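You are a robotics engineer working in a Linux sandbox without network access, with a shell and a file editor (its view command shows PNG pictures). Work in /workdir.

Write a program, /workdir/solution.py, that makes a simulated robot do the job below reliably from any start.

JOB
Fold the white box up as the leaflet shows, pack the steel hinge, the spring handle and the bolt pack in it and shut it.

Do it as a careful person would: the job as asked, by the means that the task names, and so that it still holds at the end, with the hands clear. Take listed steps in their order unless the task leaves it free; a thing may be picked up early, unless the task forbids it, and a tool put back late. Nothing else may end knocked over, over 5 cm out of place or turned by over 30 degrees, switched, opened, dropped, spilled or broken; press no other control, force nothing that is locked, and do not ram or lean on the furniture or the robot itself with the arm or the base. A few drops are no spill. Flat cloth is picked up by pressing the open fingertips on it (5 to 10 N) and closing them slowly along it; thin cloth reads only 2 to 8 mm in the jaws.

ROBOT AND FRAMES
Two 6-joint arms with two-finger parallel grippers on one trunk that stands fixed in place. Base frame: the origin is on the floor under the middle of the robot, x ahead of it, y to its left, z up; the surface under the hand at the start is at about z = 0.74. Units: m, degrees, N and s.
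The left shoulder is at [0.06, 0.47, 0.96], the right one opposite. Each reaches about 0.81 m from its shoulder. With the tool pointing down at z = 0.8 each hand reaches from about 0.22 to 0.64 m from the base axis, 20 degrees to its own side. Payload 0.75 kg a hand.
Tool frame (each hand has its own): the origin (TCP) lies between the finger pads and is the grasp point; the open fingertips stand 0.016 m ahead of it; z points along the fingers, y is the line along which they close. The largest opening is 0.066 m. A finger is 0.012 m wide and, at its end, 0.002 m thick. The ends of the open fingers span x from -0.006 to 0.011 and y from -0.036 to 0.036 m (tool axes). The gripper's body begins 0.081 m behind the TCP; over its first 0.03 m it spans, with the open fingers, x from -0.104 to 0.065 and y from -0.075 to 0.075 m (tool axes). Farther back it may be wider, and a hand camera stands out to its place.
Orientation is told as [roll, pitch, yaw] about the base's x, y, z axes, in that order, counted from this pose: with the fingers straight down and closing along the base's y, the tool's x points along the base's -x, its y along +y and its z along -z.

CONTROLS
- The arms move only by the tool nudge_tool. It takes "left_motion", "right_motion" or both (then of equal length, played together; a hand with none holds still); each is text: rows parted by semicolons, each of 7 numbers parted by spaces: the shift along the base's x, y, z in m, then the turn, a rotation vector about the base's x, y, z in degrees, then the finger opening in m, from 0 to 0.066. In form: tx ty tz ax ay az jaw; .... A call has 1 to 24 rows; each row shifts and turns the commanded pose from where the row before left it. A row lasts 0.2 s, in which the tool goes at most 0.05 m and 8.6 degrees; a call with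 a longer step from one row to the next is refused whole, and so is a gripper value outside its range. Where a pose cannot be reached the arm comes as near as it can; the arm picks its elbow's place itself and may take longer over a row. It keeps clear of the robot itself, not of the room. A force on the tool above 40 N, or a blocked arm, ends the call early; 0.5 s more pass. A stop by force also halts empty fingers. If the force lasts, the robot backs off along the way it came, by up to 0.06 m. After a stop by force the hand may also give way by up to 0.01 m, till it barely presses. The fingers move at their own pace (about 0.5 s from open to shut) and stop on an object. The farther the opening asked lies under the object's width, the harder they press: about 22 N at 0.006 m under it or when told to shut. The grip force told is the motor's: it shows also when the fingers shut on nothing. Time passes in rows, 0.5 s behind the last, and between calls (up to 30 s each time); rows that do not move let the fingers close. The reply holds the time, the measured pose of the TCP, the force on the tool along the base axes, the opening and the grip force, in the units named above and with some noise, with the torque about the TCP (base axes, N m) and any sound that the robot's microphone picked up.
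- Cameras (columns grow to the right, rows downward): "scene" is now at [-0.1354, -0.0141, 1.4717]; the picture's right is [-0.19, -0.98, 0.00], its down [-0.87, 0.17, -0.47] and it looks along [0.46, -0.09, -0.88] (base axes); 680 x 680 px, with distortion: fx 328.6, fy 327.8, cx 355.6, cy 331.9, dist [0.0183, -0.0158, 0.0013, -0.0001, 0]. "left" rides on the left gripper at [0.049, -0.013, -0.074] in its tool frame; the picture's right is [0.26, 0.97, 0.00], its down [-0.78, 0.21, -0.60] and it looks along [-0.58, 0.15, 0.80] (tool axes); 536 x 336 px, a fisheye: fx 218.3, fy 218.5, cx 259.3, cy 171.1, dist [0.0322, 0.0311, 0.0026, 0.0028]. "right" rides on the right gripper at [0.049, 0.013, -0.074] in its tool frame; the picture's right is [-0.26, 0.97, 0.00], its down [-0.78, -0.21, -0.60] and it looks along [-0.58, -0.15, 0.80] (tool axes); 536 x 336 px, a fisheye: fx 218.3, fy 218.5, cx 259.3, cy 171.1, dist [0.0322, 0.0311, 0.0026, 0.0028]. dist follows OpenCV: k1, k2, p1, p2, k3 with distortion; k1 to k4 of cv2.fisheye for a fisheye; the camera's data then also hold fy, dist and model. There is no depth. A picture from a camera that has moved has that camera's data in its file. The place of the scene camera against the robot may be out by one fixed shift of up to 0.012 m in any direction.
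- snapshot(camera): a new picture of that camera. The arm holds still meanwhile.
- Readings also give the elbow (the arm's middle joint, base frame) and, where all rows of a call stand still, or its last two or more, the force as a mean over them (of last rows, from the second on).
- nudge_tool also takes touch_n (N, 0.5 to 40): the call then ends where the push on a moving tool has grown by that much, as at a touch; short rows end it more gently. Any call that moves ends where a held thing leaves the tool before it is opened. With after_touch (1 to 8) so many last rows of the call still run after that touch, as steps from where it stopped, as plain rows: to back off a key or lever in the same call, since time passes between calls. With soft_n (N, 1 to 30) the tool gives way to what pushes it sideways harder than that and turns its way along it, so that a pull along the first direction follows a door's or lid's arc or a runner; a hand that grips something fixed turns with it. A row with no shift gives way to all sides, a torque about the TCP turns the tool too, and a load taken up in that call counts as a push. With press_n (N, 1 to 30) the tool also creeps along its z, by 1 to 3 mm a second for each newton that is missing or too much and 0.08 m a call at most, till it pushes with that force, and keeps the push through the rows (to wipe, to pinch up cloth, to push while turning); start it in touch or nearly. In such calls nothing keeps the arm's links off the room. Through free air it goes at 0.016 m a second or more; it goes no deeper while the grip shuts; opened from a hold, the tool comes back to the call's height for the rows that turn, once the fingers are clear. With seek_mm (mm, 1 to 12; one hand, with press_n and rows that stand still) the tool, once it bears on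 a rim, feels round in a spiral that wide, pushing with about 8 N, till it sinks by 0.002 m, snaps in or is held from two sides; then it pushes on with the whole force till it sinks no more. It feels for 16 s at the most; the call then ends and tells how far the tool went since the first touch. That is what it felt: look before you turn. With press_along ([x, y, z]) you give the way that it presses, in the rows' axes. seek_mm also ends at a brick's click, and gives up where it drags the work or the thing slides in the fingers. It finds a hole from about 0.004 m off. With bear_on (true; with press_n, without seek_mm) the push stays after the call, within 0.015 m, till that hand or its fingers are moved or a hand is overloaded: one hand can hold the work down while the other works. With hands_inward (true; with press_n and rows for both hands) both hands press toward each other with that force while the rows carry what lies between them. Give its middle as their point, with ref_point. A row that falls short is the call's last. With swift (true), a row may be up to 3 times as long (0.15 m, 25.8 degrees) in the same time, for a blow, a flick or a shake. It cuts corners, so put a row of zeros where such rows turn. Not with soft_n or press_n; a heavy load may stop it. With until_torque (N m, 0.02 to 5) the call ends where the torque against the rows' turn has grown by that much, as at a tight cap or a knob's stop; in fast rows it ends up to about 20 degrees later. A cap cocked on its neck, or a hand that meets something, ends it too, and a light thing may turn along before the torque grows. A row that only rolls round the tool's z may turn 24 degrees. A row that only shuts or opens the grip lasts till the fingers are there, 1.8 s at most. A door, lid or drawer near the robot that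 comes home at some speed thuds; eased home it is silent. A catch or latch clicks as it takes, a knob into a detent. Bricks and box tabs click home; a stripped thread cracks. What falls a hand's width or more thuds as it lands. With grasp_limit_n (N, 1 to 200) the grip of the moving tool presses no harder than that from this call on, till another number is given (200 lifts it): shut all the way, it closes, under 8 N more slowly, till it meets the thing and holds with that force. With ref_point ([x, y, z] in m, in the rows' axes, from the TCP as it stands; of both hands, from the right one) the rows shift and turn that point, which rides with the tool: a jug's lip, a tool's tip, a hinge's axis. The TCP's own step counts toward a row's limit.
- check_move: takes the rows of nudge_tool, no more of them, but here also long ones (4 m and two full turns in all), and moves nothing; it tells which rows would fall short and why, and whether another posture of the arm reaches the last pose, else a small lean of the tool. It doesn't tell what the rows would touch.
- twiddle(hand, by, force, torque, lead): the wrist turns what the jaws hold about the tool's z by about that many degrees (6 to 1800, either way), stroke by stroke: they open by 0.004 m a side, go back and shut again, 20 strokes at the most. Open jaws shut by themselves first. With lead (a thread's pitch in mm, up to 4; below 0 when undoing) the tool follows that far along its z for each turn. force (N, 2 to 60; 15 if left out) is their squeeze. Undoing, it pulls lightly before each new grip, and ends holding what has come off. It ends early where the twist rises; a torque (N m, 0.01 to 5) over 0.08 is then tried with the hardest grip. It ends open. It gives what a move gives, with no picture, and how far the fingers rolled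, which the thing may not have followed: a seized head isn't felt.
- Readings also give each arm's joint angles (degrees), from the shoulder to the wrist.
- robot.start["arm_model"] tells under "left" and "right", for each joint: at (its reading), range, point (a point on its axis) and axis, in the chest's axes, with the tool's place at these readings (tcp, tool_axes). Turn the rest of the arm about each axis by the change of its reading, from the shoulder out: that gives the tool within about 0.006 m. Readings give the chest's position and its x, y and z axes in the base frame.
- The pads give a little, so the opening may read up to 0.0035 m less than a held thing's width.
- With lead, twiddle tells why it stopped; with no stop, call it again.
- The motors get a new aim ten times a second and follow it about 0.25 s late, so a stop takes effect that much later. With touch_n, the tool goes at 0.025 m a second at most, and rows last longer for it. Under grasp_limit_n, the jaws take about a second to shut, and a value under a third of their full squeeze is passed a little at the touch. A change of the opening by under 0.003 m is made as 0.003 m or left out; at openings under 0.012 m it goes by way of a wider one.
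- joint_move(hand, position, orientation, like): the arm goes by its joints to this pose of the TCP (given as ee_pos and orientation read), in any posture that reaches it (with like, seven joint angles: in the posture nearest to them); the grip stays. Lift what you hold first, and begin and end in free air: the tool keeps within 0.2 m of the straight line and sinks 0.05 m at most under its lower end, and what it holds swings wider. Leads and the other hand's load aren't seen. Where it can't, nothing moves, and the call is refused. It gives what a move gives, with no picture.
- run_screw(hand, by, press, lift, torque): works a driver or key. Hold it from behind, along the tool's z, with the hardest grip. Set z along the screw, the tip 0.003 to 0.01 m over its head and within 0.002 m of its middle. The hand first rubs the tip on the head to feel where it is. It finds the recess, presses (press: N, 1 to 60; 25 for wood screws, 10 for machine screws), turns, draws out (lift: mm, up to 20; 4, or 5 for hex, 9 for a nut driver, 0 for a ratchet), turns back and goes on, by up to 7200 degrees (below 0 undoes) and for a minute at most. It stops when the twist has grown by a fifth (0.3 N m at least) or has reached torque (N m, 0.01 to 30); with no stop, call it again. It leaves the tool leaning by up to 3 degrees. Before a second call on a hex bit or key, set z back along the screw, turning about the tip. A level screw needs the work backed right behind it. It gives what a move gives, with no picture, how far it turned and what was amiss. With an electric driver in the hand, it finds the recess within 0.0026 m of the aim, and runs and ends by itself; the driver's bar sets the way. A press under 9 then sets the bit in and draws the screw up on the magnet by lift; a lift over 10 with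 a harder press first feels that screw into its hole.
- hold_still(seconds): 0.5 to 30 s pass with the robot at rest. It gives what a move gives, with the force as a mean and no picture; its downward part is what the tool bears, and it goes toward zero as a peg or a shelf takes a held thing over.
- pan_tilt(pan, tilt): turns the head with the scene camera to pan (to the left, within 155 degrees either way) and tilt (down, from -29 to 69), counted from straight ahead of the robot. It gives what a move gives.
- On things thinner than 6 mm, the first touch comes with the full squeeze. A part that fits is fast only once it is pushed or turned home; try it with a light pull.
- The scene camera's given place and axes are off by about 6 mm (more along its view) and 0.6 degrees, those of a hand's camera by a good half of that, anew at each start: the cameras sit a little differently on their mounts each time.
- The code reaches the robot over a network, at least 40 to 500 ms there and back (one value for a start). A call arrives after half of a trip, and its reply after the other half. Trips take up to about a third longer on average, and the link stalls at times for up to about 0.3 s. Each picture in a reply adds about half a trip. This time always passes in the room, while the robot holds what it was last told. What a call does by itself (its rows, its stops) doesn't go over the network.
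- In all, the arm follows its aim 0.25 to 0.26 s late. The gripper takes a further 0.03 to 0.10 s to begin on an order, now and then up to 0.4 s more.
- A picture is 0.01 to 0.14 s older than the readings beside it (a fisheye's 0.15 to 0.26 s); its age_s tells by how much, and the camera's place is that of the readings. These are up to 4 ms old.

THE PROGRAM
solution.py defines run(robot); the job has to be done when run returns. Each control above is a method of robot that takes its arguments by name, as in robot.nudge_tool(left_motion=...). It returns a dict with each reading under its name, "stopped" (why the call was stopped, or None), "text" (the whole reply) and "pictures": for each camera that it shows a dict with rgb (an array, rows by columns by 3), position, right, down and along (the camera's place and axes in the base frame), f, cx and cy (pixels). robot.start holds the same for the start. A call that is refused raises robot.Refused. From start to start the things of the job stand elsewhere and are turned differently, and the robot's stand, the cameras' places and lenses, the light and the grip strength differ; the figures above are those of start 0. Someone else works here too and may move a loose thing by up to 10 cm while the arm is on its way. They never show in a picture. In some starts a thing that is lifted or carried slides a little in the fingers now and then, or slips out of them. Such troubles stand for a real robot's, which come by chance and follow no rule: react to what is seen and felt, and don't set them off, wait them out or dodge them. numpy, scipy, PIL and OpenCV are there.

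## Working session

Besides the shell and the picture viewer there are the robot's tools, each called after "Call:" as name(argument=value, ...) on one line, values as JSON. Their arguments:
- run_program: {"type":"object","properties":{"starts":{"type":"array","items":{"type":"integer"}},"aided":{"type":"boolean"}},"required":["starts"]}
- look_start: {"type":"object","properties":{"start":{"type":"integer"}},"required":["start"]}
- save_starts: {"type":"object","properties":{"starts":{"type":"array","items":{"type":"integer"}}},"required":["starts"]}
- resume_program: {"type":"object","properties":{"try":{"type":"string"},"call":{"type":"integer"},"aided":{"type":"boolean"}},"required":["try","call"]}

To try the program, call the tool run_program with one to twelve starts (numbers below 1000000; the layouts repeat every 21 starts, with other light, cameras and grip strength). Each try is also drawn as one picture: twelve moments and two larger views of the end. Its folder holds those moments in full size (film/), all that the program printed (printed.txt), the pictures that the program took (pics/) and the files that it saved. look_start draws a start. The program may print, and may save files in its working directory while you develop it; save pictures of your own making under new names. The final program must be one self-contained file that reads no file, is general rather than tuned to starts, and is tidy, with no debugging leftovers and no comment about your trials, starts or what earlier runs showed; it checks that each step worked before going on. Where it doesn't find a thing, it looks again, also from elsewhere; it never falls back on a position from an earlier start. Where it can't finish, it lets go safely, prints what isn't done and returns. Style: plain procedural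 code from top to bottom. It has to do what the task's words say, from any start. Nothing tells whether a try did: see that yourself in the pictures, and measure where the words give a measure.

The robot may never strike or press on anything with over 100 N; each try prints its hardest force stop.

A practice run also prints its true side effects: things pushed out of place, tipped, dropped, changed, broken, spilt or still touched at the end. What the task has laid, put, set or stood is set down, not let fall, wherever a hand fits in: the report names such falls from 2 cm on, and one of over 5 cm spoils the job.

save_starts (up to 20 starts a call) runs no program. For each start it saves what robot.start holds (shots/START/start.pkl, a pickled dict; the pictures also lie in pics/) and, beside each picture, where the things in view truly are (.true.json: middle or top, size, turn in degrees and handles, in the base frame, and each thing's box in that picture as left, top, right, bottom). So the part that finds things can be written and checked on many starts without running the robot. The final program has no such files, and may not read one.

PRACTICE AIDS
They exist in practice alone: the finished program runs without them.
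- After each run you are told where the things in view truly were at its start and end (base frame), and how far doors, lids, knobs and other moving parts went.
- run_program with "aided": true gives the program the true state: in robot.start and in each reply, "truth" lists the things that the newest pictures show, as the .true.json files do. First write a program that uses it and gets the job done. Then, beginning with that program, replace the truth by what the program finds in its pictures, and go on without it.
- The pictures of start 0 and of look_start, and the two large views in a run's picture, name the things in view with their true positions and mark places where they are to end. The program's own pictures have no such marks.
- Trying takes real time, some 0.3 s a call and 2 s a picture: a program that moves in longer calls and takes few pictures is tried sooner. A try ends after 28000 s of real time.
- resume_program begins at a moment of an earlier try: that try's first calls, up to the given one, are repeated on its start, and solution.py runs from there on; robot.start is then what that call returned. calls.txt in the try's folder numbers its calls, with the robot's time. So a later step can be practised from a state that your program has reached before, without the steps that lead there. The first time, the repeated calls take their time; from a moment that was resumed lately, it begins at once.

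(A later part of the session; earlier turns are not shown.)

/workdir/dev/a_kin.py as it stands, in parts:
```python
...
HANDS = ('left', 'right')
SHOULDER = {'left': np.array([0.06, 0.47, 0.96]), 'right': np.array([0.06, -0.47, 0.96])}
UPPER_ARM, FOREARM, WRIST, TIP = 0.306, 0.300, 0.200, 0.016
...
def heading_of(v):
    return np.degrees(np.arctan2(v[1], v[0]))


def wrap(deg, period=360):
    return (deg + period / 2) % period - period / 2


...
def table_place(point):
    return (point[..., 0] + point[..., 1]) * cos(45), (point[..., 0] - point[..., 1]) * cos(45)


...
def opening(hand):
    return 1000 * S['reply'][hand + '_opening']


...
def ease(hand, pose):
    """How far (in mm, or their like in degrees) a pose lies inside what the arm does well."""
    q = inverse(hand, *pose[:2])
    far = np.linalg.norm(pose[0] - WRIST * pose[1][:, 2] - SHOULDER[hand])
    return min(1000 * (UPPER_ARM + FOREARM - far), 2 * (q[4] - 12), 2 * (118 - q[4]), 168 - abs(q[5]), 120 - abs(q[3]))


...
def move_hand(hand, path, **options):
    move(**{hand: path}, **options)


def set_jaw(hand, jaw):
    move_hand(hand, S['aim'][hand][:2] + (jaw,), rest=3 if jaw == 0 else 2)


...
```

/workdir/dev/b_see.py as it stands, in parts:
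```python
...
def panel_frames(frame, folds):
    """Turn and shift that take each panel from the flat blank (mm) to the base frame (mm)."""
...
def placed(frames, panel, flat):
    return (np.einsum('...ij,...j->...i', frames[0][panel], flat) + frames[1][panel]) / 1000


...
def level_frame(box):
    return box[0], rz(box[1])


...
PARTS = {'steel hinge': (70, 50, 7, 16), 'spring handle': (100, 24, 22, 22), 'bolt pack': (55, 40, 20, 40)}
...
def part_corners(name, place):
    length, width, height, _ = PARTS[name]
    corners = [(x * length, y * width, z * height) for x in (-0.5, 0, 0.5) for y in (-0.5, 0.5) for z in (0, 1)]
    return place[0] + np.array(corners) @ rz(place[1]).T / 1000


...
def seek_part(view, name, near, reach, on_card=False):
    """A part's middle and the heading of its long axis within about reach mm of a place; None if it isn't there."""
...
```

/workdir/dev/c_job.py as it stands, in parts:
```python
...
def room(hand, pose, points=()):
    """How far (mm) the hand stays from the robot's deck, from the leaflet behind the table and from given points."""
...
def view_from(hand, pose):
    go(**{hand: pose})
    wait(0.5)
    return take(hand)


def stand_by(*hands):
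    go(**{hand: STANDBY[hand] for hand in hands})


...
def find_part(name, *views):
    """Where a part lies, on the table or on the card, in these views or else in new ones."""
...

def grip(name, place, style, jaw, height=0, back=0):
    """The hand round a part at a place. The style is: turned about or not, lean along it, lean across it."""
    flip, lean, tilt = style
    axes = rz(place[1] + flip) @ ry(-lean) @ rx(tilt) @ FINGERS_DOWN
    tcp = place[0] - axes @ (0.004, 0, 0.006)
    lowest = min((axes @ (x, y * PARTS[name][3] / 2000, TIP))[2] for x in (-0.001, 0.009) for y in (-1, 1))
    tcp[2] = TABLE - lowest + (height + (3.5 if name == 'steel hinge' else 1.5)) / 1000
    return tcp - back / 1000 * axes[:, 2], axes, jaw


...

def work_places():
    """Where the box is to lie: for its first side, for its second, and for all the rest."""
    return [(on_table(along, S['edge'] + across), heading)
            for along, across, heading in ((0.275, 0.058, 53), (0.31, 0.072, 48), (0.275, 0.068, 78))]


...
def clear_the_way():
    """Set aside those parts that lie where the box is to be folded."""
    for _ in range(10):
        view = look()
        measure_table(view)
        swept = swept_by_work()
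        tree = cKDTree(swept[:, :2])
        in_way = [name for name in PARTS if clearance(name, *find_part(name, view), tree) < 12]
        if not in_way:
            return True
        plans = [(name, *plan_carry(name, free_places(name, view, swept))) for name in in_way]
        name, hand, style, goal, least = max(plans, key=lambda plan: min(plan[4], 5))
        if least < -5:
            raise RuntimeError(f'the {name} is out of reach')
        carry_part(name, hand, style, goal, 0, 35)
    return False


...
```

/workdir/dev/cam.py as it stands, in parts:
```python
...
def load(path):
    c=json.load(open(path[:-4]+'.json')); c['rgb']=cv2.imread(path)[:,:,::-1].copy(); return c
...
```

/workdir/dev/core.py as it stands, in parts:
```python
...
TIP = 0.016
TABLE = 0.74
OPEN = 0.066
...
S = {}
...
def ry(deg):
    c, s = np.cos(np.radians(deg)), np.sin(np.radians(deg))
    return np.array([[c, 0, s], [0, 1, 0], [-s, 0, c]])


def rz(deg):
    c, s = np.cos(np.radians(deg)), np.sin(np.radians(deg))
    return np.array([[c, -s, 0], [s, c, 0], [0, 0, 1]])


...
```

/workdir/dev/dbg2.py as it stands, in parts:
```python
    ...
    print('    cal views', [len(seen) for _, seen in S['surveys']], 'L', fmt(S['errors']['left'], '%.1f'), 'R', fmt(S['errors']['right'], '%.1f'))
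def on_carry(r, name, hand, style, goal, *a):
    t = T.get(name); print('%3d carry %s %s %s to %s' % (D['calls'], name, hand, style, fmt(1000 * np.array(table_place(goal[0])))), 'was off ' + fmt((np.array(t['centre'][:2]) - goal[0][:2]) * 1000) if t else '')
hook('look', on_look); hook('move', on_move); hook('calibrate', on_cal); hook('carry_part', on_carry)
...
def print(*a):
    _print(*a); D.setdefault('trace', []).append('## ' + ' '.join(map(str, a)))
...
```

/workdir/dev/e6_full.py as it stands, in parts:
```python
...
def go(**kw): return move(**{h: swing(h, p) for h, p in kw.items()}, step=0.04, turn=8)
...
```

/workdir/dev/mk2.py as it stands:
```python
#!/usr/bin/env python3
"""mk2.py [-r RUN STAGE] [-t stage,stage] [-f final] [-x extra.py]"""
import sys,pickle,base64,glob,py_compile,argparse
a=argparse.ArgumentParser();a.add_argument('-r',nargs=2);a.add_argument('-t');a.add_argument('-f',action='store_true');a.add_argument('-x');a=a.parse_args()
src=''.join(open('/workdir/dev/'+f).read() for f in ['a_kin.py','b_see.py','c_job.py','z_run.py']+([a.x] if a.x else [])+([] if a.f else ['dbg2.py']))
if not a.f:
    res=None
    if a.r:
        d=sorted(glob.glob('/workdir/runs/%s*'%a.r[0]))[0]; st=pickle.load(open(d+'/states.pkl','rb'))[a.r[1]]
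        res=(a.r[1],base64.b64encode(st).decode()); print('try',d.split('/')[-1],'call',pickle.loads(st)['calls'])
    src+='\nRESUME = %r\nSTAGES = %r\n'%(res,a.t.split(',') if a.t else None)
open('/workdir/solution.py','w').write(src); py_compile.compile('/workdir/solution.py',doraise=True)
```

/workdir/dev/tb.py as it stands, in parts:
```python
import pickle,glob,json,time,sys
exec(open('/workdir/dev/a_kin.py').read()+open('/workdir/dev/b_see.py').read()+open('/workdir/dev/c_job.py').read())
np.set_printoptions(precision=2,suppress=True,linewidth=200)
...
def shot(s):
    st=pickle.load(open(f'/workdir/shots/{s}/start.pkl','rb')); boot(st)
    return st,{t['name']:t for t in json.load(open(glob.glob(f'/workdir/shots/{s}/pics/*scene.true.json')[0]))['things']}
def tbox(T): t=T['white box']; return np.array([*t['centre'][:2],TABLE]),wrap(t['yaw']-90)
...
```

```bash
cd /workdir/dev; grep -n "^def " core.py | tr '\n' ' ' | cut -c1-1500; echo; sed -n '/^def at(/,$p' core.py; cat dbg.py | head -60; cat geo.py
```

```text
21:def unit(v): 26:def rot(axis, deg): 33:def rx(deg): 38:def ry(deg): 43:def rz(deg): 48:def fk(hand, q, frames=False): 65:def ik(hand, p, R): 80:def joints(hand, rep=None): 86:def actual(hand): 90:def tool(az, tilt, jaw_az): 95:def begin(robot): 104:def place(hand, p, R): 113:def between(a, b, s): 118:def span(a, b, step, turn): 123:def move(step=0.03, turn=7.0, rest=0, **kw): 168:def at(x, y, z, lean, heading, jaw=0.0, side=0): 175:def shift(h, d=ZERO, jaw=None, push=ZERO): 180:def turned(pose, point, axis, deg, lift=0.0): 188:def cs(deg): 192:def grip_side(th, x, lean, jaw=0.0, r=16, rise=0.0, flip=0): 197:def grip_ear(sx, sy, phi, flip, jaw=0.0, z=30, r=27, side=87): 201:def pose_at(point, z, y, jaw=0.0): 208:def lid_axes(bw, lid): 214:def grip_wing(sy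, bw, lid, phi, cone, flip, jaw=0.0, back=0.0, u=112, d=27): 222:def grip_flap(bw, lid, phi, cone, flip, jaw=0.0, back=0.0, y=0, d=18): 

def at(x, y, z, lean, heading, jaw=0.0, side=0):
    """Pose with the fingertips' middle (or the finger on that side of the tool's y) at a box place in mm."""
    c, a = S['box']
    R = tool(np.degrees(np.arctan2(lean[1], lean[0])) + a, np.hypot(*lean), heading + a)
    return (c + rz(a) @ np.array([x, y, z]) / 1000 - TIP * R[:, 2] - side * jaw / 2 * R[:, 1], R, jaw, ZERO)


def shift(h, d=ZERO, jaw=None, push=ZERO):
    p, R, j, _ = S['aim'][h]
    return (p + rz(S['box'][1]) @ d / 1000, R, j if jaw is None else jaw, rz(S['box'][1]) @ push)


def turned(pose, point, axis, deg, lift=0.0):
    """The pose swung about a line of the box (mm) and raised by lift (mm)."""
    c, a = S['box']
    o = c + rz(a) @ np.array(point, float) / 1000
    Q = rot(rz(a) @ np.array(axis, float), deg)
    return (o + Q @ (pose[0] - o) + [0, 0, lift / 1000], Q @ pose[1]) + pose[2:]


def cs(deg):
    return np.cos(np.radians(deg)), np.sin(np.radians(deg))


def grip_side(th, x, lean, jaw=0.0, r=16, rise=0.0, flip=0):
    """The hand on the left side wall when that stands at th degrees."""
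    return turned(at(x, -86.5, 1.5 + r, (lean, 0), 90 + flip, jaw), (0, -86.5, 1.5), (-1, 0, 0), th - 90, rise)


def grip_ear(sx, sy, phi, flip, jaw=0.0, z=30, r=27, side=87):
    pose = turned(at(sx * (78.3 + r), sy * 86.5, z, (0, 0), 90 + flip, jaw), (sx * 78.3, sy * 86.5, 0), (0, 0, -sx * sy), phi)
    return turned(pose, (0, sy * 86.5, 1.5), (sy, 0, 0), side - 90)

def pose_at(point, z, y, jaw=0.0):
    """Pose with the fingertips at a box place (mm), pointing along z and closing along y (box axes)."""
    c, a = S['box']
    R = rz(a) @ np.c_[np.cross(y, z), y, z]
    return (c + rz(a) @ np.array(point, float) / 1000 - TIP * R[:, 2], R, jaw, ZERO)


def lid_axes(bw, lid):
    """The lid's hinge (mm), the way along the lid and its inward normal, in box axes."""
    c, s = cs(bw + lid)
    return np.array([-81.5 - 53 * cs(bw)[0], 0, 1.5 + 53 * cs(bw)[1]]), np.array([-c, 0, s]), np.array([s, 0, c])


def grip_wing(sy, bw, lid, phi, cone, flip, jaw=0.0, back=0.0, u=112, d=27):
    hinge, along, inward = lid_axes(bw, lid)
    side = np.array([0, sy, 0])
    out = side * cs(phi)[0] + inward * cs(phi)[1]
    z = -(along * cs(cone)[0] + out * cs(cone)[1])
    return pose_at(hinge + u * along + 82.5 * side + d * out - back * z, z, flip * np.cross(along, out), jaw)


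def grip_flap(bw, lid, phi, cone, flip, jaw=0.0, back=0.0, y=0, d=18):
    hinge, along, inward = lid_axes(bw, lid)
    out = along * cs(phi)[0] + inward * cs(phi)[1]
    z = -(out * cs(cone)[0] + np.array([0, cs(cone)[1], 0]))
    return pose_at(hinge + 153 * along + [0, y, 0] + d * out - back * z, z, flip * np.cross([0, 1, 0], out), jaw)


import pickle, base64, traceback
T = {}
STATES = {}
SHORT = {'right side': 'RS', 'left side': 'LS', 'right front ear': 'RF', 'left front ear': 'LF', 'right back ear': 'RB', 'left back ear': 'LB', 'front wall': 'FW', 'wall top': 'WT', 'inner wall': 'IW', 'back wall': 'BW', 'lid': 'LID', 'left lid wing': 'LW', 'right lid wing': 'RW', 'lid flap': 'FL'}
def slim(rep): return {k: v for k, v in rep.items() if k not in ('pictures', 'text')}
class Proxy:
    def __init__(s, r): s.r = r; s.start = r.start; s.Refused = r.Refused
    def __getattr__(s, k):
        def f(**kw):
            rep = getattr(s.r, k)(**kw); S['calls'] = S.get('calls', 0) + 1
            truth(rep)
            if k == 'snapshot': LOG.append({'snap': kw['camera'], 'n': S['calls'], 'pic': rep['pictures'][kw['camera']], 'rep': slim(S['last']), 'T': dict(T)})
            elif k != 'check_move':
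                odd = [l[:200] for l in rep['text'].split('\n') if l and not l.startswith(('clock', 'left_', 'right_', 'chest', 'head', 'stops so far')) and 'joints allow' not in l]
                if odd: print('   !!', S['calls'], odd)
            return rep
        return f
def record(rep): pass
def snap(c): return S['robot'].snapshot(camera=c)['pictures'][c]
def truth(rep=None):
    for t in (rep or S['last']).get('truth', []): T[t['name'].replace('white box ', '')] = t
    return T
def true_box():
    t = truth()['white box']; a = t['yaw'] - 90.0
    return np.array([t['centre'][0], t['centre'][1], 0.74]), (a + 180) % 360 - 180
def ang(k): return truth()[[n for n, v in SHORT.items() if v == k][0]]['now']
def log(tag, hands=()):
    t = truth(); r = S['last']
    if 'white box' not in t: return print(tag)
    c, a = true_box()
    s = '%3d %-7s s%.0f n%.0f a%.0f%s |' % (S['calls'], tag, (c[0] + c[1]) * 707.1, (c[0] - c[1]) * 707.1, a, ' TILT%s' % t['white box']['tilt'] if t['white box']['tilt'] else '')
    s += ' '.join('%s%.0f' % (v, t[k]['now']) for k, v in SHORT.items() if k in t and abs(t[k]['now']) > 0.9)
    for h in HANDS:
        if h[0] not in hands: continue
        p, R = actual(h); pc = S['aim'][h][0]
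        f = lambda v: ','.join('%.0f' % x for x in v)
        s += ' | %s %s e %s F %s j%.0f' % (h[0], f(rz(-a) @ (p + TIP * R[:, 2] - c) * 1000), f(rz(-a) @ (p - pc) * 1000), f(rz(-a) @ r[h + '_contact_force']), r[h + '_opening'] * 1000)
    print(s)
def run(robot):
    robot = Proxy(robot); todo = list(STAGES)
    if RESUME:
        S.update(pickle.loads(base64.b64decode(RESUME[1]))); S.update(robot=robot, last=robot.start)
        todo = RESUME[2] or todo[todo.index(RESUME[0]):]
        snap('scene')
    else:
        S['robot'] = robot; S['last'] = robot.start
    try:
        for name in todo:
            STATES[name] = pickle.dumps({k: v for k, v in S.items() if k not in ('robot', 'last')})
            globals()[name]()
        STATES['end'] = pickle.dumps({k: v for k, v in S.items() if k not in ('robot', 'last')})
    except Exception: print(traceback.format_exc()[-700:])
    pickle.dump(LOG, open('log.pkl', 'wb')); pickle.dump(STATES, open('states.pkl', 'wb'))
exec(open('/workdir/dev/core.py').read())
np.set_printoptions(precision=0,suppress=True,linewidth=200)
def spheres(h,pose):
    p,R,jaw=pose[:3]; q,far=ik(h,p,R); _,_,ax,pt=fk(h,q,True); s=1 if h=='right' else -1
    L=[(0,k*(jaw/2+d),z,r) for k in(-1,1) for d,z,r in((.001,.012,.004),(.005,-.005,.008),(.009,-.025,.012),(.014,-.045,.016),(.018,-.065,.02))]
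    L+=[(0,y,-.097,.022) for y in(-.055,-.028,0,.028,.055)]+[(.049,s*.013,-.074,.017),(.03,0,-.09,.012),(-.08,0,-.11,.03),(-.05,0,-.13,.02),(0,0,-.13,.03),(0,0,-.165,.03),(0,0,-.2,.035)]
    L=np.array(L); C=p+L[:,:3]@R.T; r=L[:,3]
    t=np.linspace(.1,1,10)[:,None]
    return np.r_[C,pt[3]+(pt[2]-pt[3])*t],np.r_[r,[.035]*3,[.025]*5,.04,.04],q,far
def clear(h,pose):
    C,r,q,far=spheres(h,pose)
    d=np.c_[np.maximum(C[:,0]-.18,0),np.maximum(abs(C[:,2]-.82)-.013,0)]
    deck=(np.hypot(*d.T)-r).min()
    n=(C[:,0]-C[:,1])*.707; s=(C[:,0]+C[:,1])*.707
    leaf=np.where((s<.36)&(C[:,2]<1.04),(.65+(C[:,2]-.74)*.4-n)*.93-r,1).min()
    return deck*1000,((C[:,2]-r)[10:].min()-.74)*1000,leaf*1000,q,far*1000
def gap(a,b):
    A,ra=spheres('left',a)[:2];B,rb=spheres('right',b)[:2]
    return (np.linalg.norm(A[:,None]-B,axis=2)-ra[:,None]-rb).min()*1000
def chk(tag,left=None,right=None):
    o='%-10s'%tag
    P={h:([v] if isinstance(v,tuple) else v) for h,v in(('left',left),('right',right)) if v is not None}
    for h,v in P.items():
        c=[clear(h,x) for x in v]; Q=np.array([x[3] for x in c])
        o+=' %s deck%4.0f tab%4.0f leaf%4.0f far%4.0f pitch%3.0f..%3.0f q4 %4.0f..%4.0f q6 %4.0f..%4.0f |'%(h[0],min(x[0] for x in c),min(x[1] for x in c),min(x[2] for x in c),max(x[4] for x in c),Q[:,4].min(),Q[:,4].max(),Q[:,3].min(),Q[:,3].max(),Q[:,5].min(),Q[:,5].max())
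    if len(P)==2: o+=' gap %.0f'%min(gap(a,b) for a in P['left'] for b in P['right'])
    print(o)
def cs(th): return np.cos(np.radians(th)), np.sin(np.radians(th))
def put(s,n,a=45): S['box']=(np.array([(s+n)*.7071,(s-n)*.7071,.74]),a)
```

```bash
cd /workdir/dev; sed -i "/S\['score'\] = score/d" b_see.py; ./mk2.py; wc -l ../solution.py
```

```text
1221 ../solution.py
```

Call:
run_program(starts=[5], aided=true)

```text
start 5: the program ran to its end; ended at 126 s after 82 calls; force stops 0; side effects: none; picture: runs/052_start5/film.png
truly, at the start (base frame, m): white box middle [0.398, -0.147, 0.742], turned 136.0 degrees; steel hinge middle [0.549, 0.127, 0.749], turned -122.0 degrees; white box inside top [0.397, -0.148, 0.743], turned 136.0 degrees; spring handle middle [0.584, 0.012, 0.752], turned -151.0 degrees; bolt pack middle [0.63, -0.174, 0.75], turned -111.0 degrees; white box left back ear middle [0.404, -0.303, 0.741], turned to 0.0 degrees (shut 90.0, open 0.0); white box left side middle [0.479, -0.226, 0.742], turned to 0.0 degrees (shut 90.0, open 0.0); white box back wall middle [0.322, -0.225, 0.741], turned to 0.0 degrees (shut 90.0, open 0.0); white box left lid wing middle [0.322, -0.372, 0.741], turned to 0.0 degrees (shut 90.0, open 0.0); leaflet middle [0.504, -0.495, 0.873], turned -136.0 degrees; white box lid middle [0.251, -0.298, 0.741], turned to 0.0 degrees (shut 90.0, open 0.0); white box right front ear middle [0.392, 0.009, 0.742], turned to -0.0 degrees (shut 90.0, open 0.0); white box right side middle [0.317, -0.068, 0.742], turned to -0.0 degrees (shut 90.0, open 0.0); white box left front ear middle [0.554, -0.149, 0.742], turned to -0.0 degrees (shut 90.0, open 0.0); white box right back ear middle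 [0.242, -0.145, 0.741], turned to 0.0 degrees (shut 90.0, open 0.0); white box front wall middle [0.474, -0.07, 0.742], turned to -0.0 degrees (shut 90.0, open 0.0)
truly, at the end (base frame, m): white box middle [0.398, -0.147, 0.742], turned 136.0 degrees; steel hinge middle [0.595, 0.214, 0.749], turned 154.0 degrees; white box inside top [0.397, -0.148, 0.743], turned 136.0 degrees; spring handle middle [0.584, 0.012, 0.752], turned -151.0 degrees; bolt pack middle [0.63, -0.174, 0.75], turned -111.0 degrees; white box left lid wing middle [0.322, -0.372, 0.741], turned to 0.0 degrees (shut 90.0, open 0.0); white box lid middle [0.251, -0.298, 0.741], turned to 0.0 degrees (shut 90.0, open 0.0); leaflet middle [0.504, -0.495, 0.873], turned -136.0 degrees; white box lid flap middle [0.182, -0.369, 0.742], turned to -0.0 degrees (shut 90.0, open 0.0); white box left back ear middle [0.404, -0.303, 0.741], turned to 0.0 degrees (shut 90.0, open 0.0); white box back wall middle [0.322, -0.225, 0.741], turned to 0.0 degrees (shut 90.0, open 0.0); white box right lid wing middle [0.175, -0.229, 0.741], turned to 0.0 degrees (shut 90.0, open 0.0); white box left side middle [0.479, -0.226, 0.742], turned to 0.0 degrees (shut 90.0, open 0.0); white box right back ear middle [0.242, -0.145, 0.741], turned to 0.0 degrees (shut 90.0, open 0.0); white box right front ear middle [0.392, 0.009, 0.742], turned to -0.0 degrees (shut 90.0, open 0.0); white box right side middle [0.317, -0.068, 0.742], turned to -0.0 degrees (shut 90.0, open 0.0)
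truly, parts that move: white box left back ear turns from 90 (shut) to 0 (open) degrees: 0 at the start, 0 to 0 on the way, 0 at the end; white box left side turns from 90 (shut) to 0 (open) degrees: 0 at the start, 0 to 0 on the way, 0 at the end; white box back wall turns from 90 (shut) to 0 (open) degrees: 0 at the start, 0 to 0 on the way, 0 at the end; white box left lid wing turns from 90 (shut) to 0 (open) degrees: 0 at the start, 0 to 0 on the way, 0 at the end; white box lid turns from 90 (shut) to 0 (open) degrees: 0 at the start, 0 to 0 on the way, 0 at the end; white box right front ear turns from 90 (shut) to 0 (open) degrees: -0 at the start, -0 to -0 on the way, -0 at the end; white box right side turns from 90 (shut) to 0 (open) degrees: -0 at the start, -0 to -0 on the way, -0 at the end; white box left front ear turns from 90 (shut) to 0 (open) degrees: -0 at the start, -0 to -0 on the way, -0 at the end
== first_survey 2 t2
  4 look s err -8.2,6.7,-0.3  | s177 n385 a46 
  5 look s err -8.2,6.7,-0.3  | s177 n385 a46 
 32 look s err -8.3,6.7,-0.3  | s177 n385 a46 
    cal views [7] L -0.1,-0.0,0.1,0.1,1.9,-0.4,-0.0,0.0,0.7,0.1,-0.0,0.0,-0.1,-0.1,6.7,2.5 R -0.6,-0.3,0.1,2.2,1.0,-1.6,0.0,0.0,-1.1,-0.1,0.2,-0.2,-0.1,0.0,-0.6,-3.6
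== clear_the_way 34 t47
 35 look s err -2.8,-5.5,-0.4  | s177 n385 a46 
 46 carry steel hinge left (0, 3, -9) to 570,260 was off 8,-5
 47 look s err -2.8,-5.5,-0.4  | s177 n385 a46 
   !! 51 ['left hand out of reach, approached as far as the arm can: row 9 (row 9: joint 2 at its end (1 is at the shoulder); short by 0.013 m and 0.0 degrees)']
Trouble while trying to clear_the_way: a pose was out of reach
 59 look s err -2.8,-5.4,-0.4  | s177 n385 a46 
   !! 63 ['left hand out of reach, approached as far as the arm can: row 9 (row 9: joint 2 at its end (1 is at the shoulder); short by 0.011 m and 0.0 degrees)']
Trouble while trying to clear_the_way: a pose was out of reach
 71 look s err -2.8,-5.5,-0.4  | s177 n385 a46 
   !! 75 ['left hand out of reach, approached as far as the arm can: row 8 (row 8: joint 2 at its end (1 is at the shoulder); short by 0.005 m and 0.0 degrees)']
Trouble while trying to clear_the_way: a pose was out of reach
FAILED clear_the_way
```

```bash
cd /workdir/runs/052_start5; sed -n 30,60p trace.txt | cut -c1-200; sed -n 44,54p calls.txt | cut -c1-200; python3 -c "
import pickle
st=pickle.load(open('/workdir/shots/5/start.pkl','rb'))
for h in ('left','right'):
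  print([j['range'] for j in st['arm_model'][h]['joints']] if 'joints' in st['arm_model'][h] else st['arm_model'][h])
"
```

```text
 48   s177 n385 a46  | l 201,21,103 e -2,1,4 F 2,7,2 j66
##    !! 51 ['left hand out of reach, approached as far as the arm can: row 9 (row 9: joint 2 at its end (1 is at the shoulder); short by 0.013 m and 0.0 degrees)']
## Trouble while trying to clear_the_way: a pose was out of reach
 52   s177 n385 a46  | l 251,-29,30 e -1,-6,11 F 2,10,2 j63
 53   s177 n385 a46  | l 220,4,68 e 2,-4,9 F -2,-11,-5 j63
 54   s177 n385 a46  | l 220,3,118 e 1,-5,9 F 0,-3,-4 j63
 56   s177 n385 a46  | l 261,382,227 e -0,-2,7 F -0,-5,-0 j66
 58   s177 n385 a46  | r -241,-106,239 e -2,-1,-1 F -0,-0,3 j66
##  59 look s err -2.8,-5.4,-0.4  | s177 n385 a46 
 60   s177 n385 a46  | l 200,20,98 e -3,-0,-1 F 2,7,2 j66
##    !! 63 ['left hand out of reach, approached as far as the arm can: row 9 (row 9: joint 2 at its end (1 is at the shoulder); short by 0.011 m and 0.0 degrees)']
## Trouble while trying to clear_the_way: a pose was out of reach
 64   s177 n385 a46  | l 252,-27,27 e 0,-4,7 F 1,5,1 j63
 65   s177 n385 a46  | l 222,3,66 e 1,-5,6 F -3,-11,-4 j63
 66   s177 n385 a46  | l 220,1,117 e 0,-7,8 F -1,-5,-3 j63
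 68   s177 n385 a46  | l 260,381,226 e -1,-3,6 F 0,-4,0 j66
 70   s177 n385 a46  | r -241,-105,237 e -2,0,-3 F -3,1,-1 j66
##  71 look s err -2.8,-5.5,-0.4  | s177 n385 a46 
 72   s177 n385 a46  | l 200,17,101 e -2,-3,2 F 1,4,4 j66
##    !! 75 ['left hand out of reach, approached as far as the arm can: row 8 (row 8: joint 2 at its end (1 is at the shoulder); short by 0.005 m and 0.0 degrees)']
## Trouble while trying to clear_the_way: a pose was out of reach
 76   s177 n385 a46  | l 250,-26,33 e -0,-5,10 F 0,1,2 j63
 77   s177 n385 a46  | l 216,5,69 e -1,-4,5 F -2,-12,-5 j63
 78   s177 n385 a46  | l 215,5,116 e -2,-4,7 F -1,-1,-4 j63
 80   s177 n385 a46  | l 260,382,226 e -1,-2,6 F 0,-4,0 j66
 82   s177 n385 a46  | r -240,-106,239 e -1,-0,-1 F 0,-1,3 j66
## FAILED clear_the_way
44 65.6 s nudge_tool
45 67.9 s nudge_tool
46 70.9 s nudge_tool
47 71.0 s snapshot
48 74.9 s nudge_tool
49 76.0 s hold_still
50 76.2 s snapshot
51 78.7 s nudge_tool
52 79.8 s nudge_tool
53 81.6 s nudge_tool
54 83.4 s nudge_tool
{'at': [62.05, 25.88, 0.0, 57.59, -0.01, 97.49, 61.74], 'range': [[-175.0, 175.0], [-104.0, 70.0], [0.0, 0.0], [2.0, 178.0], [-175.0, 175.0], [-105.0, 126.0], [-175.0, 175.0]], 'point': [[0.06, 0.47, -0.048], [0.06, 0.47, 0.0], [0.06, 0.47, 0.0], [0.1465, 0.307, 0.2439], [0.2396, 0.1315, 0.2667], [0.2862, 0.0437, 0.278], [0.2854, 0.0453, 0.1733]], 'axis': [[0.0, 0.0, -1.0], [0.8833, 0.4688, 0.0], [0.0, 0.0, 0.0], [0.8833, 0.4688, 0.0], [-0.4657, 0.8776, -0.1137], [0.8833, 0.4688, 0.0003], [0.0077, -0.015, 0.9999]], 'slides': [False, False, False, False, False, False, False], 'tcp': [0.2848, 0.0467, 0.0783], 'tool_axes': [[-1.0, 0.0044, 0.0069], [0.0045, 0.9999, 0.0149], [-0.0069, 0.015, -0.9999]]}
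{'at': [30.34, 8.88, 0.0, 90.14, -0.07, 81.86, 30.14], 'range': [[-175.0, 175.0], [-104.0, 70.0], [0.0, 0.0], [2.0, 178.0], [-175.0, 175.0], [-105.0, 126.0], [-175.0, 175.0]], 'point': [[0.06, -0.47, -0.0481], [0.06, -0.47, 0.0], [0.06, -0.47, 0.0], [0.1508, -0.4169, 0.2872], [0.3212, -0.3171, 0.2558], [0.4065, -0.2672, 0.2401], [0.4051, -0.2682, 0.1354]], 'axis': [[0.0, 0.0, 1.0], [-0.5051, 0.863, 0.0], [0.0, 0.0, 0.0], [-0.5051, 0.863, 0.0], [0.8524, 0.4989, -0.1569], [-0.5053, 0.863, -0.0012], [-0.0127, -0.0089, -0.9999]], 'slides': [False, False, False, False, False, False, False], 'tcp': [0.404, -0.269, 0.0404], 'tool_axes': [[-0.9999, -0.0029, 0.0119], [-0.003, 1.0, -0.0088], [-0.0119, -0.0089, -0.9999]]}
```

View /workdir/runs/052_start5/film.png

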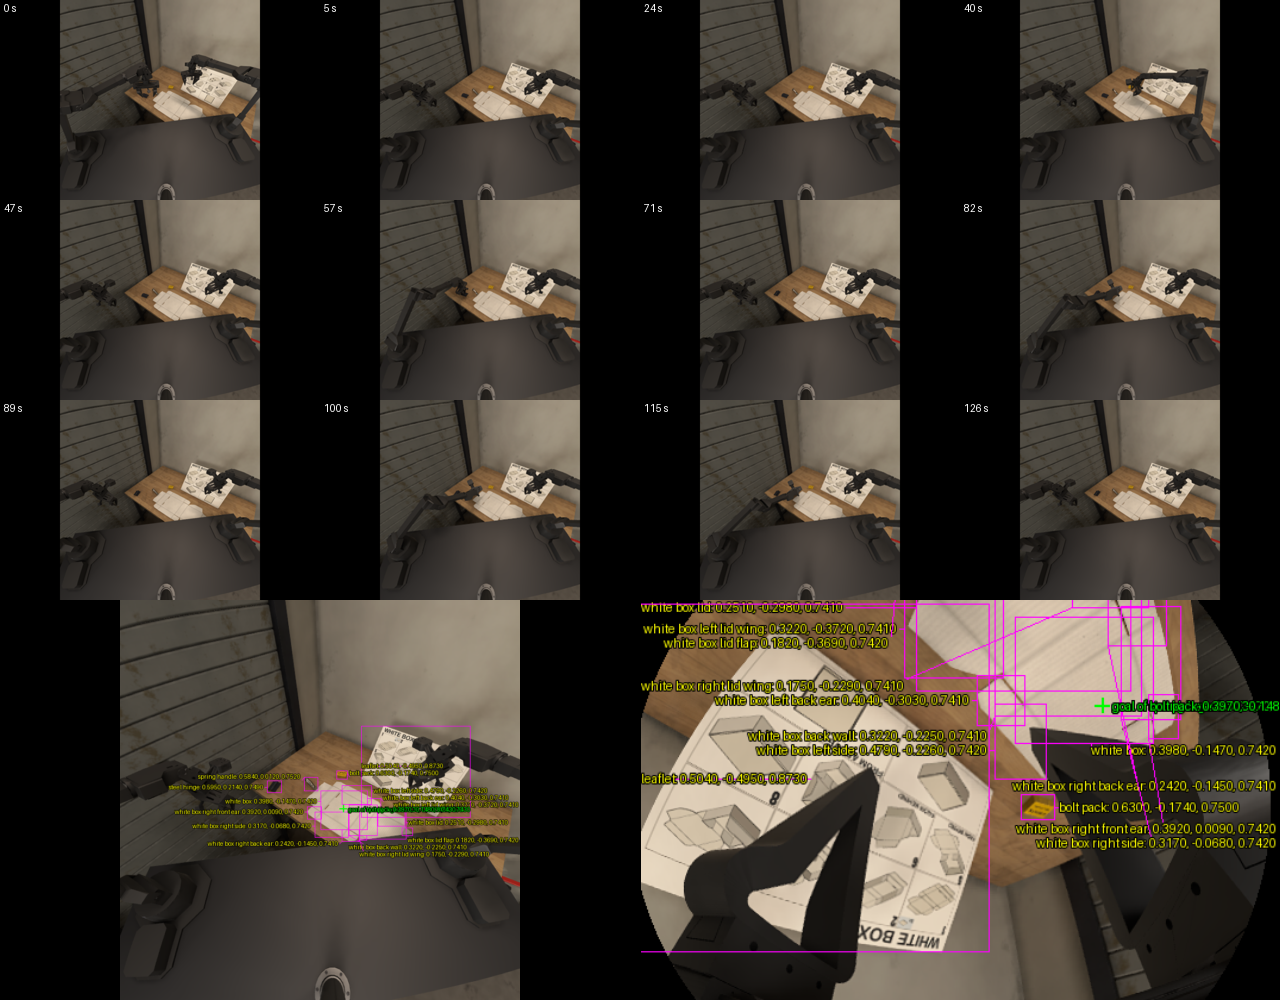

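```bash
cd /workdir/dev; cat t6.py; python3 - <<'E'
import re
s=open('a_kin.py').read()
s=s.replace("""    return min(1000 * (UPPER_ARM + FOREARM - far), 2 * (q[4] - 12), 2 * (118 - q[4]), 168 - abs(q[5]), 120 - abs(q[3]))""",
"""    return min(1000 * (UPPER_ARM + FOREARM - far), 2 * (69 - q[1]), 120 - abs(q[3]), 2 * (q[4] - 12), 2 * (118 - q[4]),
               168 - abs(q[5]))""")
open('a_kin.py','w').write(s)
E
time python3 t6.py 2>&1 | cut -c1-220
```

```text
from tb import *
for s in range(20):
    st,T=shot(s); S['box']=tbox(T); S['end']=0.65
    for n in PARTS: S['parts'][n]=(np.array([*T[n]['centre'][:2],TABLE]),T[n]['yaw'])
    o='%2d '%s+''.join('%d'%(ease(h,p)>0 and room(h,p)>10) for h in HANDS for p in [viewpoint(h,box_point((*a[0],0)),*a[1:]) for a in FIRST_SURVEY[h]])
    sw=swept_by_work(); tree=cKDTree(sw[:,:2]); t=time.time()
    for it in range(4):
        v=interpret(st['pictures']['scene'],'scene'); v['clear']|=True; v['wood']|=True
        way=[n for n in PARTS if clearance(n,*S['parts'][n],tree)<12]
        if not way: break
        def fp(n): return free_places(n,v,np.concatenate([sw]+[part_corners(k,p) for k,p in S['parts'].items() if k!=n]))
        plans=[(n,*plan_carry(n,fp(n))) for n in way]
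        n,h,sty,g,least=max(plans,key=lambda p:min(p[4],5)); S['parts'][n]=g
        o+=' | %s %s %s %.0f,%.0f m%.0f'%(n.split()[1][:3],h[0],sty,*(1000*np.array(table_place(g[0]))),least)
    print(o,'t%.1f'%(time.time()-t))
S['box']=work_places()[0]
for h in HANDS: print([(round(ease(h,p)),round(room(h,p))) for p in [viewpoint(h,box_point((*a[0],0)),*a[1:]) for a in SECOND_SURVEY[h]]])
 0 11111111 | hin r (180, 27, 0) 330,570 m18 | han r (180, 33, 9) 200,590 m0 t0.3
 1 11111111 | hin l (0, 9, 0) 570,270 m18 | han l (180, 45, -18) 550,400 m-5 t0.3
 2 11111111 | hin l (0, 9, 0) 570,270 m18 | han r (180, 39, 18) 240,560 m15 | pac r (180, 33, 0) 350,540 m18 t0.5
 3 11111111 | hin l (180, 27, 0) 570,270 m16 | han r (180, 21, 0) 280,580 m18 t0.3
 4 11111111 | hin l (0, 9, 9) 570,270 m18 | han r (180, 21, 0) 310,580 m18 | pac r (180, 33, 0) 370,530 m13 t0.5
 5 11111111 | hin l (0, 9, 9) 570,270 m18 | han r (180, 39, 9) 220,580 m-1 t0.3
 6 11111111 | hin l (0, 9, 0) 570,270 m18 | han l (180, 45, 0) 550,400 m5 t0.3
 7 11111111 | hin l (0, 9, 9) 570,270 m18 | han r (180, 33, 0) 240,580 m-0 t0.3
 8 11111111 | hin l (0, 9, 9) 570,270 m18 | han r (180, 33, 0) 310,580 m18 t0.3
 9 11111111 | hin l (0, 9, 0) 570,270 m18 | han r (180, 33, -18) 240,590 m17 t0.3
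10 11111111 | hin r (180, 3, 0) 250,580 m18 | han r (180, 33, 0) 350,540 m18 | pac r (180, 39, 0) 400,470 m10 t0.5
11 11111111 | hin l (0, 9, 9) 570,270 m18 | han r (180, 45, 0) 380,580 m5 t0.3
12 11111111 | hin r (180, 27, 0) 250,560 m15 | han r (180, 39, 0) 380,570 m7 | pac r (180, 39, 0) 400,460 m10 t0.4
13 11111111 | hin l (0, 9, 0) 570,270 m18 | han r (180, 21, 0) 200,580 m15 t0.3
14 11111111 | hin l (180, 9, 0) 570,270 m18 | han r (180, 27, 9) 230,580 m13 t0.3
15 11111111 | hin l (0, 27, 0) 570,270 m17 | han r (180, 39, -18) 230,580 m17 t0.3
16 11111111 | hin l (0, 9, 0) 570,270 m18 | han l (0, 39, 18) 550,400 m-20 t0.3
17 11111111 | hin l (0, 15, 0) 570,270 m16 | han r (180, 39, 0) 360,590 m11 | pac r (180, 39, 0) 390,530 m9 t0.5
18 11111111 | hin l (0, 9, 0) 570,270 m18 | han l (180, 45, 0) 550,400 m7 t0.3
19 11111111 | hin l (0, 9, 0) 570,270 m18 | han r (180, 45, 0) 390,580 m3 | pac r (180, 45, 0) 410,520 m-13 t0.5
[(33, 99), (65, 170), (77, 155), (64, 121), (60, 154), (43, 175)]
[(69, 138), (74, 82), (36, 140), (43, 150), (75, 127), (38, 152)]
real	0m8.243s
user	0m8.140s
sys	0m0.220s
```

```bash
cd /workdir/dev; cat > t7.py <<'E'
from tb import *
for s in range(20):
    st,T=shot(s); t=T['leaflet']; b=tbox(T)
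    f=lambda p:'%4.0f,%4.0f'%tuple(1000*np.array(table_place(np.array(p))))
    o='%2d box %s a%3.0f leaf %s yaw %4.0f size %s'%(s,f(b[0]),b[1],f(t['centre']),t['yaw'],np.round(1000*np.array(t['size'])))
    for n in PARTS:
        c=np.array(T[n]['centre']); d=[np.linalg.norm((c-SHOULDER[h])[:2]) for h in HANDS]; h=HANDS[int(np.argmin(d))]
        o+=' | %s %s%.0f sk%3.0f'%(f(c),h[0],1000*min(d),wrap(T[n]['yaw']-heading_of(c-SHOULDER[h]),180))
    print(o)
E
python3 t7.py
```

```text
 0 box  140, 397 a 39 leaf   32, 729 yaw -141 size [420. 193. 265.] |  354, 303 l594 sk-81 |  409, 401 l692 sk 77 |  383, 506 r686 sk-13Traceback (most recent call last):
  File "/workdir/dev/t7.py", line 3, in <module>
    st,T=shot(s); t=T['leaflet']; b=tbox(T)
                    ~^^^^^^^^^^^
KeyError: 'leaflet'
```

```bash
cd /workdir/dev; sed -i "s/t=T\['leaflet'\]/t=T.get('leaflet',dict(centre=[0,0,0],yaw=0,size=[0]))/; s/ size %s'%(s,f(b\[0\]),b\[1\],f(t\['centre'\]),t\['yaw'\],np.round(1000\*np.array(t\['size'\])))/'%(s,f(b[0]),b[1],f(t['centre']),t['yaw'])/" t7.py; python3 t7.py
```

```text
 0 box  140, 397 a 39 leaf   32, 729 yaw -141 |  354, 303 l594 sk-81 |  409, 401 l692 sk 77 |  383, 506 r686 sk-13
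 1 box  123, 433 a 42 leaf    0,   0 yaw    0 |  339, 251 l542 sk-84 |  391, 392 r681 sk-18 |  363, 540 r673 sk 51
 2 box   62, 306 a 47 leaf   -5, 728 yaw -139 |  371, 274 l564 sk-74 |  397, 349 l639 sk 78 |  311, 426 r603 sk 28
 3 box   35, 447 a 44 leaf   98, 730 yaw -141 |  366, 309 l599 sk 67 |  339, 396 r630 sk  6 |  368, 540 r679 sk 28
 4 box   44, 426 a 20 leaf  -38, 718 yaw -131 |  415, 299 l590 sk 74 |  281, 258 l556 sk 71 |  316, 395 r606 sk  2
 5 box  177, 385 a 46 leaf    6, 706 yaw -136 |  478, 298 l597 sk-87 |  421, 404 l696 sk 70 |  322, 569 r642 sk 42
 6 box  163, 337 a 37 leaf    0,   0 yaw    0 |  394, 251 l541 sk 83 |  430, 355 l647 sk 53 |  296, 547 r611 sk 36
 7 box  110, 392 a 61 leaf    0,   0 yaw    0 |  366, 303 l593 sk 87 |  408, 381 l672 sk 87 |  380, 479 r678 sk-11
 8 box   44, 434 a 13 leaf  153, 716 yaw -128 |  419, 312 l603 sk-88 |  377, 408 r668 sk-10 |  349, 511 r653 sk 45
 9 box   35, 407 a 12 leaf  -25, 747 yaw -132 |  281, 257 l555 sk 64 |  390, 356 l646 sk-62 |  288, 548 r603 sk  4
10 box  103, 398 a 55 leaf  156, 751 yaw -134 |  264, 249 l550 sk-58 |  373, 312 l602 sk-78 |  375, 455 r670 sk-16
11 box  115, 455 a 37 leaf  115, 746 yaw -142 |  364, 316 l606 sk-87 |  419, 392 l683 sk 69 |  398, 494 r698 sk 33
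12 box   34, 385 a 36 leaf   45, 738 yaw -137 |  367, 317 l607 sk 88 |  409, 388 l679 sk-84 |  351, 489 r651 sk -5
13 box   88, 344 a 56 leaf  136, 720 yaw -136 |  404, 262 l553 sk-85 |  352, 412 r643 sk  1 |  284, 537 r596 sk 34
14 box   69, 380 a 28 leaf   -4, 746 yaw -138 |  397, 270 l560 sk 63 |  378, 363 l653 sk 71 |  299, 544 r613 sk-16
15 box  124, 392 a 81 leaf  -24, 747 yaw -130 |  359, 314 l604 sk-63 |  387, 392 r678 sk  6 |  328, 550 r642 sk 25
16 box  134, 381 a 61 leaf    0,   0 yaw    0 |  450, 284 l578 sk-70 |  463, 377 l673 sk-82 |  284, 568 r605 sk  5
17 box   95, 463 a 18 leaf   91, 754 yaw -141 |  351, 292 l582 sk-80 |  395, 390 l680 sk-73 |  359, 520 r664 sk 18
18 box  151, 361 a 45 leaf    0,   0 yaw    0 |  373, 254 l544 sk 77 |  495, 335 l637 sk 43 |  371, 543 r682 sk-17
19 box  129, 450 a 34 leaf    0,   0 yaw    0 |  324, 242 l534 sk 84 |  344, 366 r634 sk 14 |  387, 441 r681 sk 49
```

```bash
cd /workdir/dev; python3 - <<'E'
s=open('c_job.py').read()
a=s.index('def grip(name'); b=s.index('def work_places')
s=s[:a]+'''def grip(name, middle, heading, lean, jaw, height=0, back=0):
    """The hand round a part that lies along a heading, leaning that way; so many mm higher and farther back."""
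    axes = rz(heading) @ ry(-lean) @ FINGERS_DOWN
    tcp = middle - axes @ (0.004, 0, 0.006)
    lowest = min((axes @ (x, 0, TIP))[2] for x in (-0.001, 0.009))
    tcp[2] = TABLE - lowest + (height + (3.5 if name == 'steel hinge' else 1.5)) / 1000
    return tcp - back / 1000 * axes[:, 2], axes, jaw


def box_edges(box):
    return placed(panel_frames(level_frame(box), S['folds']), EDGE_PANEL, EDGE_POINT)


def plan_carry(name, goals):
    """The best hand, turn against the part, lean and goal for carrying it, and the least room (mm) that they leave."""
    (middle, heading), width = S['parts'][name], PARTS[name][3]
    others = [part_corners(other, place) for other, place in S['parts'].items() if other != name]
    points = np.concatenate([box_edges(S['box'])[::2]] + others)
    askew = (0, -10, 10, -20, 20) + ((-30, 30, -40, 40) if name == 'spring handle' else ())
    best = (-np.inf,)
    for hand, flip, skew, lean in product(HANDS, (0, 180), askew, range(0, 56, 5)):
        def margin(*place):
            low, high = (grip(name, *place, lean, width + 20, height) for height in (0, 70))
            return min(ease(hand, low), ease(hand, high), room(hand, low, points), 15)

        cost = 0.1 * lean + 0.3 * abs(skew)
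        first = margin(middle, heading + flip + skew)
        for goal in goals[hand] if first - cost > best[0] else ():
            least = min(first, margin(*goal))
            if least - cost > best[0]:
                best = least - cost, hand, flip + skew, lean, goal, least
    if len(best) == 1:
        raise RuntimeError(f'there is no free place for the {name}')
    return best[1:]


def carry_part(name, hand, turn, lean, goal, floor, over):
    """Pick a part up, carry it so many mm over the table and set it down on a floor of that height."""
    width, (middle, heading) = PARTS[name][3], S['parts'][name]
    above = grip(name, middle, heading + turn, lean, OPEN, 25, 95)
    seen = seek_part(view_from(hand, above), name, middle, 20)
    if seen and np.linalg.norm(seen[0] - middle) < 0.02 and abs(wrap(seen[1] - heading, 180)) < 15:
        middle, heading = seen[0], heading + wrap(seen[1] - heading, 180)
    else:
        stand_by(hand)
        if np.linalg.norm(find_part(name)[0] - middle) > 0.005:
            return
        go(**{hand: above})
    source = middle, heading + turn
    jaw = min(OPEN, width + 26 + abs(wrap(turn, 180)) / 2)
    move_hand(hand, [grip(name, *source, lean, jaw, 0, back) for back in (50, 0)], step=14)
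    set_jaw(hand, 0)
    if width - 8 < opening(hand) < width + 22:
        move_hand(hand, grip(name, *source, lean, 0, over), step=12)
        go(**{hand: grip(name, *goal, lean, 0, over)})
        move_hand(hand, [grip(name, *goal, lean, 0, floor + height) for height in (12, 0)], step=10, rest=1)
    set_jaw(hand, min(OPEN, max(width, opening(hand)) + 10))
    tcp, axes, jaw = S['aim'][hand]
    back = 0.04 * axes[:, 2]
    move_hand(hand, [(tcp + 0.03 * UP - back / 4, axes, jaw), (tcp + 0.08 * UP - back, axes, jaw)], step=15)
    stand_by(hand)


'''+s[b:]
s=s.replace("""        name, hand, style, goal, least = max(plans, key=lambda plan: min(plan[4], 5))
        if least < -5:
            raise RuntimeError(f'the {name} is out of reach')
        carry_part(name, hand, style, goal, 0, 35)""","""        *plan, least = max(plans, key=lambda plan: min(plan[-1], 5))
        if least < -5:
            raise RuntimeError(f'the {plan[0]} is out of reach')
        carry_part(*plan, 0, 35)""")
open('c_job.py','w').write(s)
s=open('t6.py').read()
s=s.replace("n,h,sty,g,least=max(plans,key=lambda p:min(p[4],5))","n,h,tu,le,g,least=max(plans,key=lambda p:min(p[-1],5)); sty=(tu,le)")
open('t6.py','w').write(s)
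s=open('dbg2.py').read()
s=s.replace("def on_carry(r, name, hand, style, goal, *a):\n","def on_carry(r, name, hand, turn, lean, goal, *a):\n    style = (turn, lean)\n")
open('dbg2.py','w').write(s)
E
time python3 t6.py 2>&1 | cut -c1-220
```

```text
 0 11111111 | hin r (180, 25) 330,570 m15 | han r (180, 30) 200,590 m-11 t0.6
 1 11111111 | hin l (0, 10) 570,270 m15 | han l (140, 45) 550,400 m7 t0.6
 2 11111111 | hin l (0, 10) 570,270 m15 | pac r (180, 10) 250,570 m15 | han r (180, 40) 360,540 m13 t0.9
 3 11111111 | hin l (180, 25) 570,270 m15 | han r (180, 20) 280,580 m15 t0.5
 4 11111111 | hin l (180, 20) 570,270 m15 | han r (180, 20) 310,580 m15 | pac r (180, 30) 370,530 m9 t0.9
 5 11111111 | hin l (20, 20) 570,270 m15 | han l (140, 45) 550,400 m2 t0.5
 6 11111111 | hin l (0, 10) 570,270 m15 | han l (180, 45) 550,400 m5 t0.5
 7 11111111 | hin r (180, 25) 250,570 m12 | han r (180, 40) 380,550 m10 t0.5
 8 11111111 | hin l (20, 25) 570,270 m12 | han r (180, 35) 310,580 m15 t0.5
 9 11111111 | hin r (180, 5) 220,590 m15 | han l (30, 30) 560,280 m15 t0.5
10 11111111 | hin r (180, 5) 250,580 m15 | han r (180, 30) 350,540 m15 | pac r (180, 40) 400,470 m11 t0.9
11 11111111 | hin r (170, 40) 370,580 m14 | han l (140, 35) 560,280 m2 t0.5
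12 11111111 | hin r (180, 25) 250,560 m12 | han r (180, 40) 380,570 m8 | pac r (170, 40) 400,460 m12 t0.9
13 11111111 | hin l (0, 10) 570,270 m15 | han r (180, 25) 200,580 m15 t0.5
14 11111111 | hin l (0, 10) 570,270 m15 | han r (180, 30) 230,580 m7 t0.5
15 11111111 | hin l (0, 25) 570,270 m15 | han r (180, 30) 230,580 m7 t0.5
16 11111111 | hin l (0, 10) 570,270 m15 | han l (40, 45) 550,400 m4 t0.5
17 11111111 | hin l (0, 10) 570,270 m15 | han r (170, 40) 360,590 m15 | pac r (180, 40) 390,530 m10 t0.9
18 11111111 | hin l (0, 10) 570,270 m15 | han l (180, 45) 550,400 m7 t0.5
19 11111111 | hin l (0, 10) 570,270 m15 | han r (190, 45) 390,580 m8 | pac r (170, 45) 410,520 m3 t0.9
[(33, 99), (65, 170), (77, 155), (64, 121), (60, 154), (43, 175)]
[(69, 138), (74, 82), (36, 140), (43, 150), (75, 127), (38, 152)]
real	0m13.479s
user	0m13.355s
sys	0m0.178s
```

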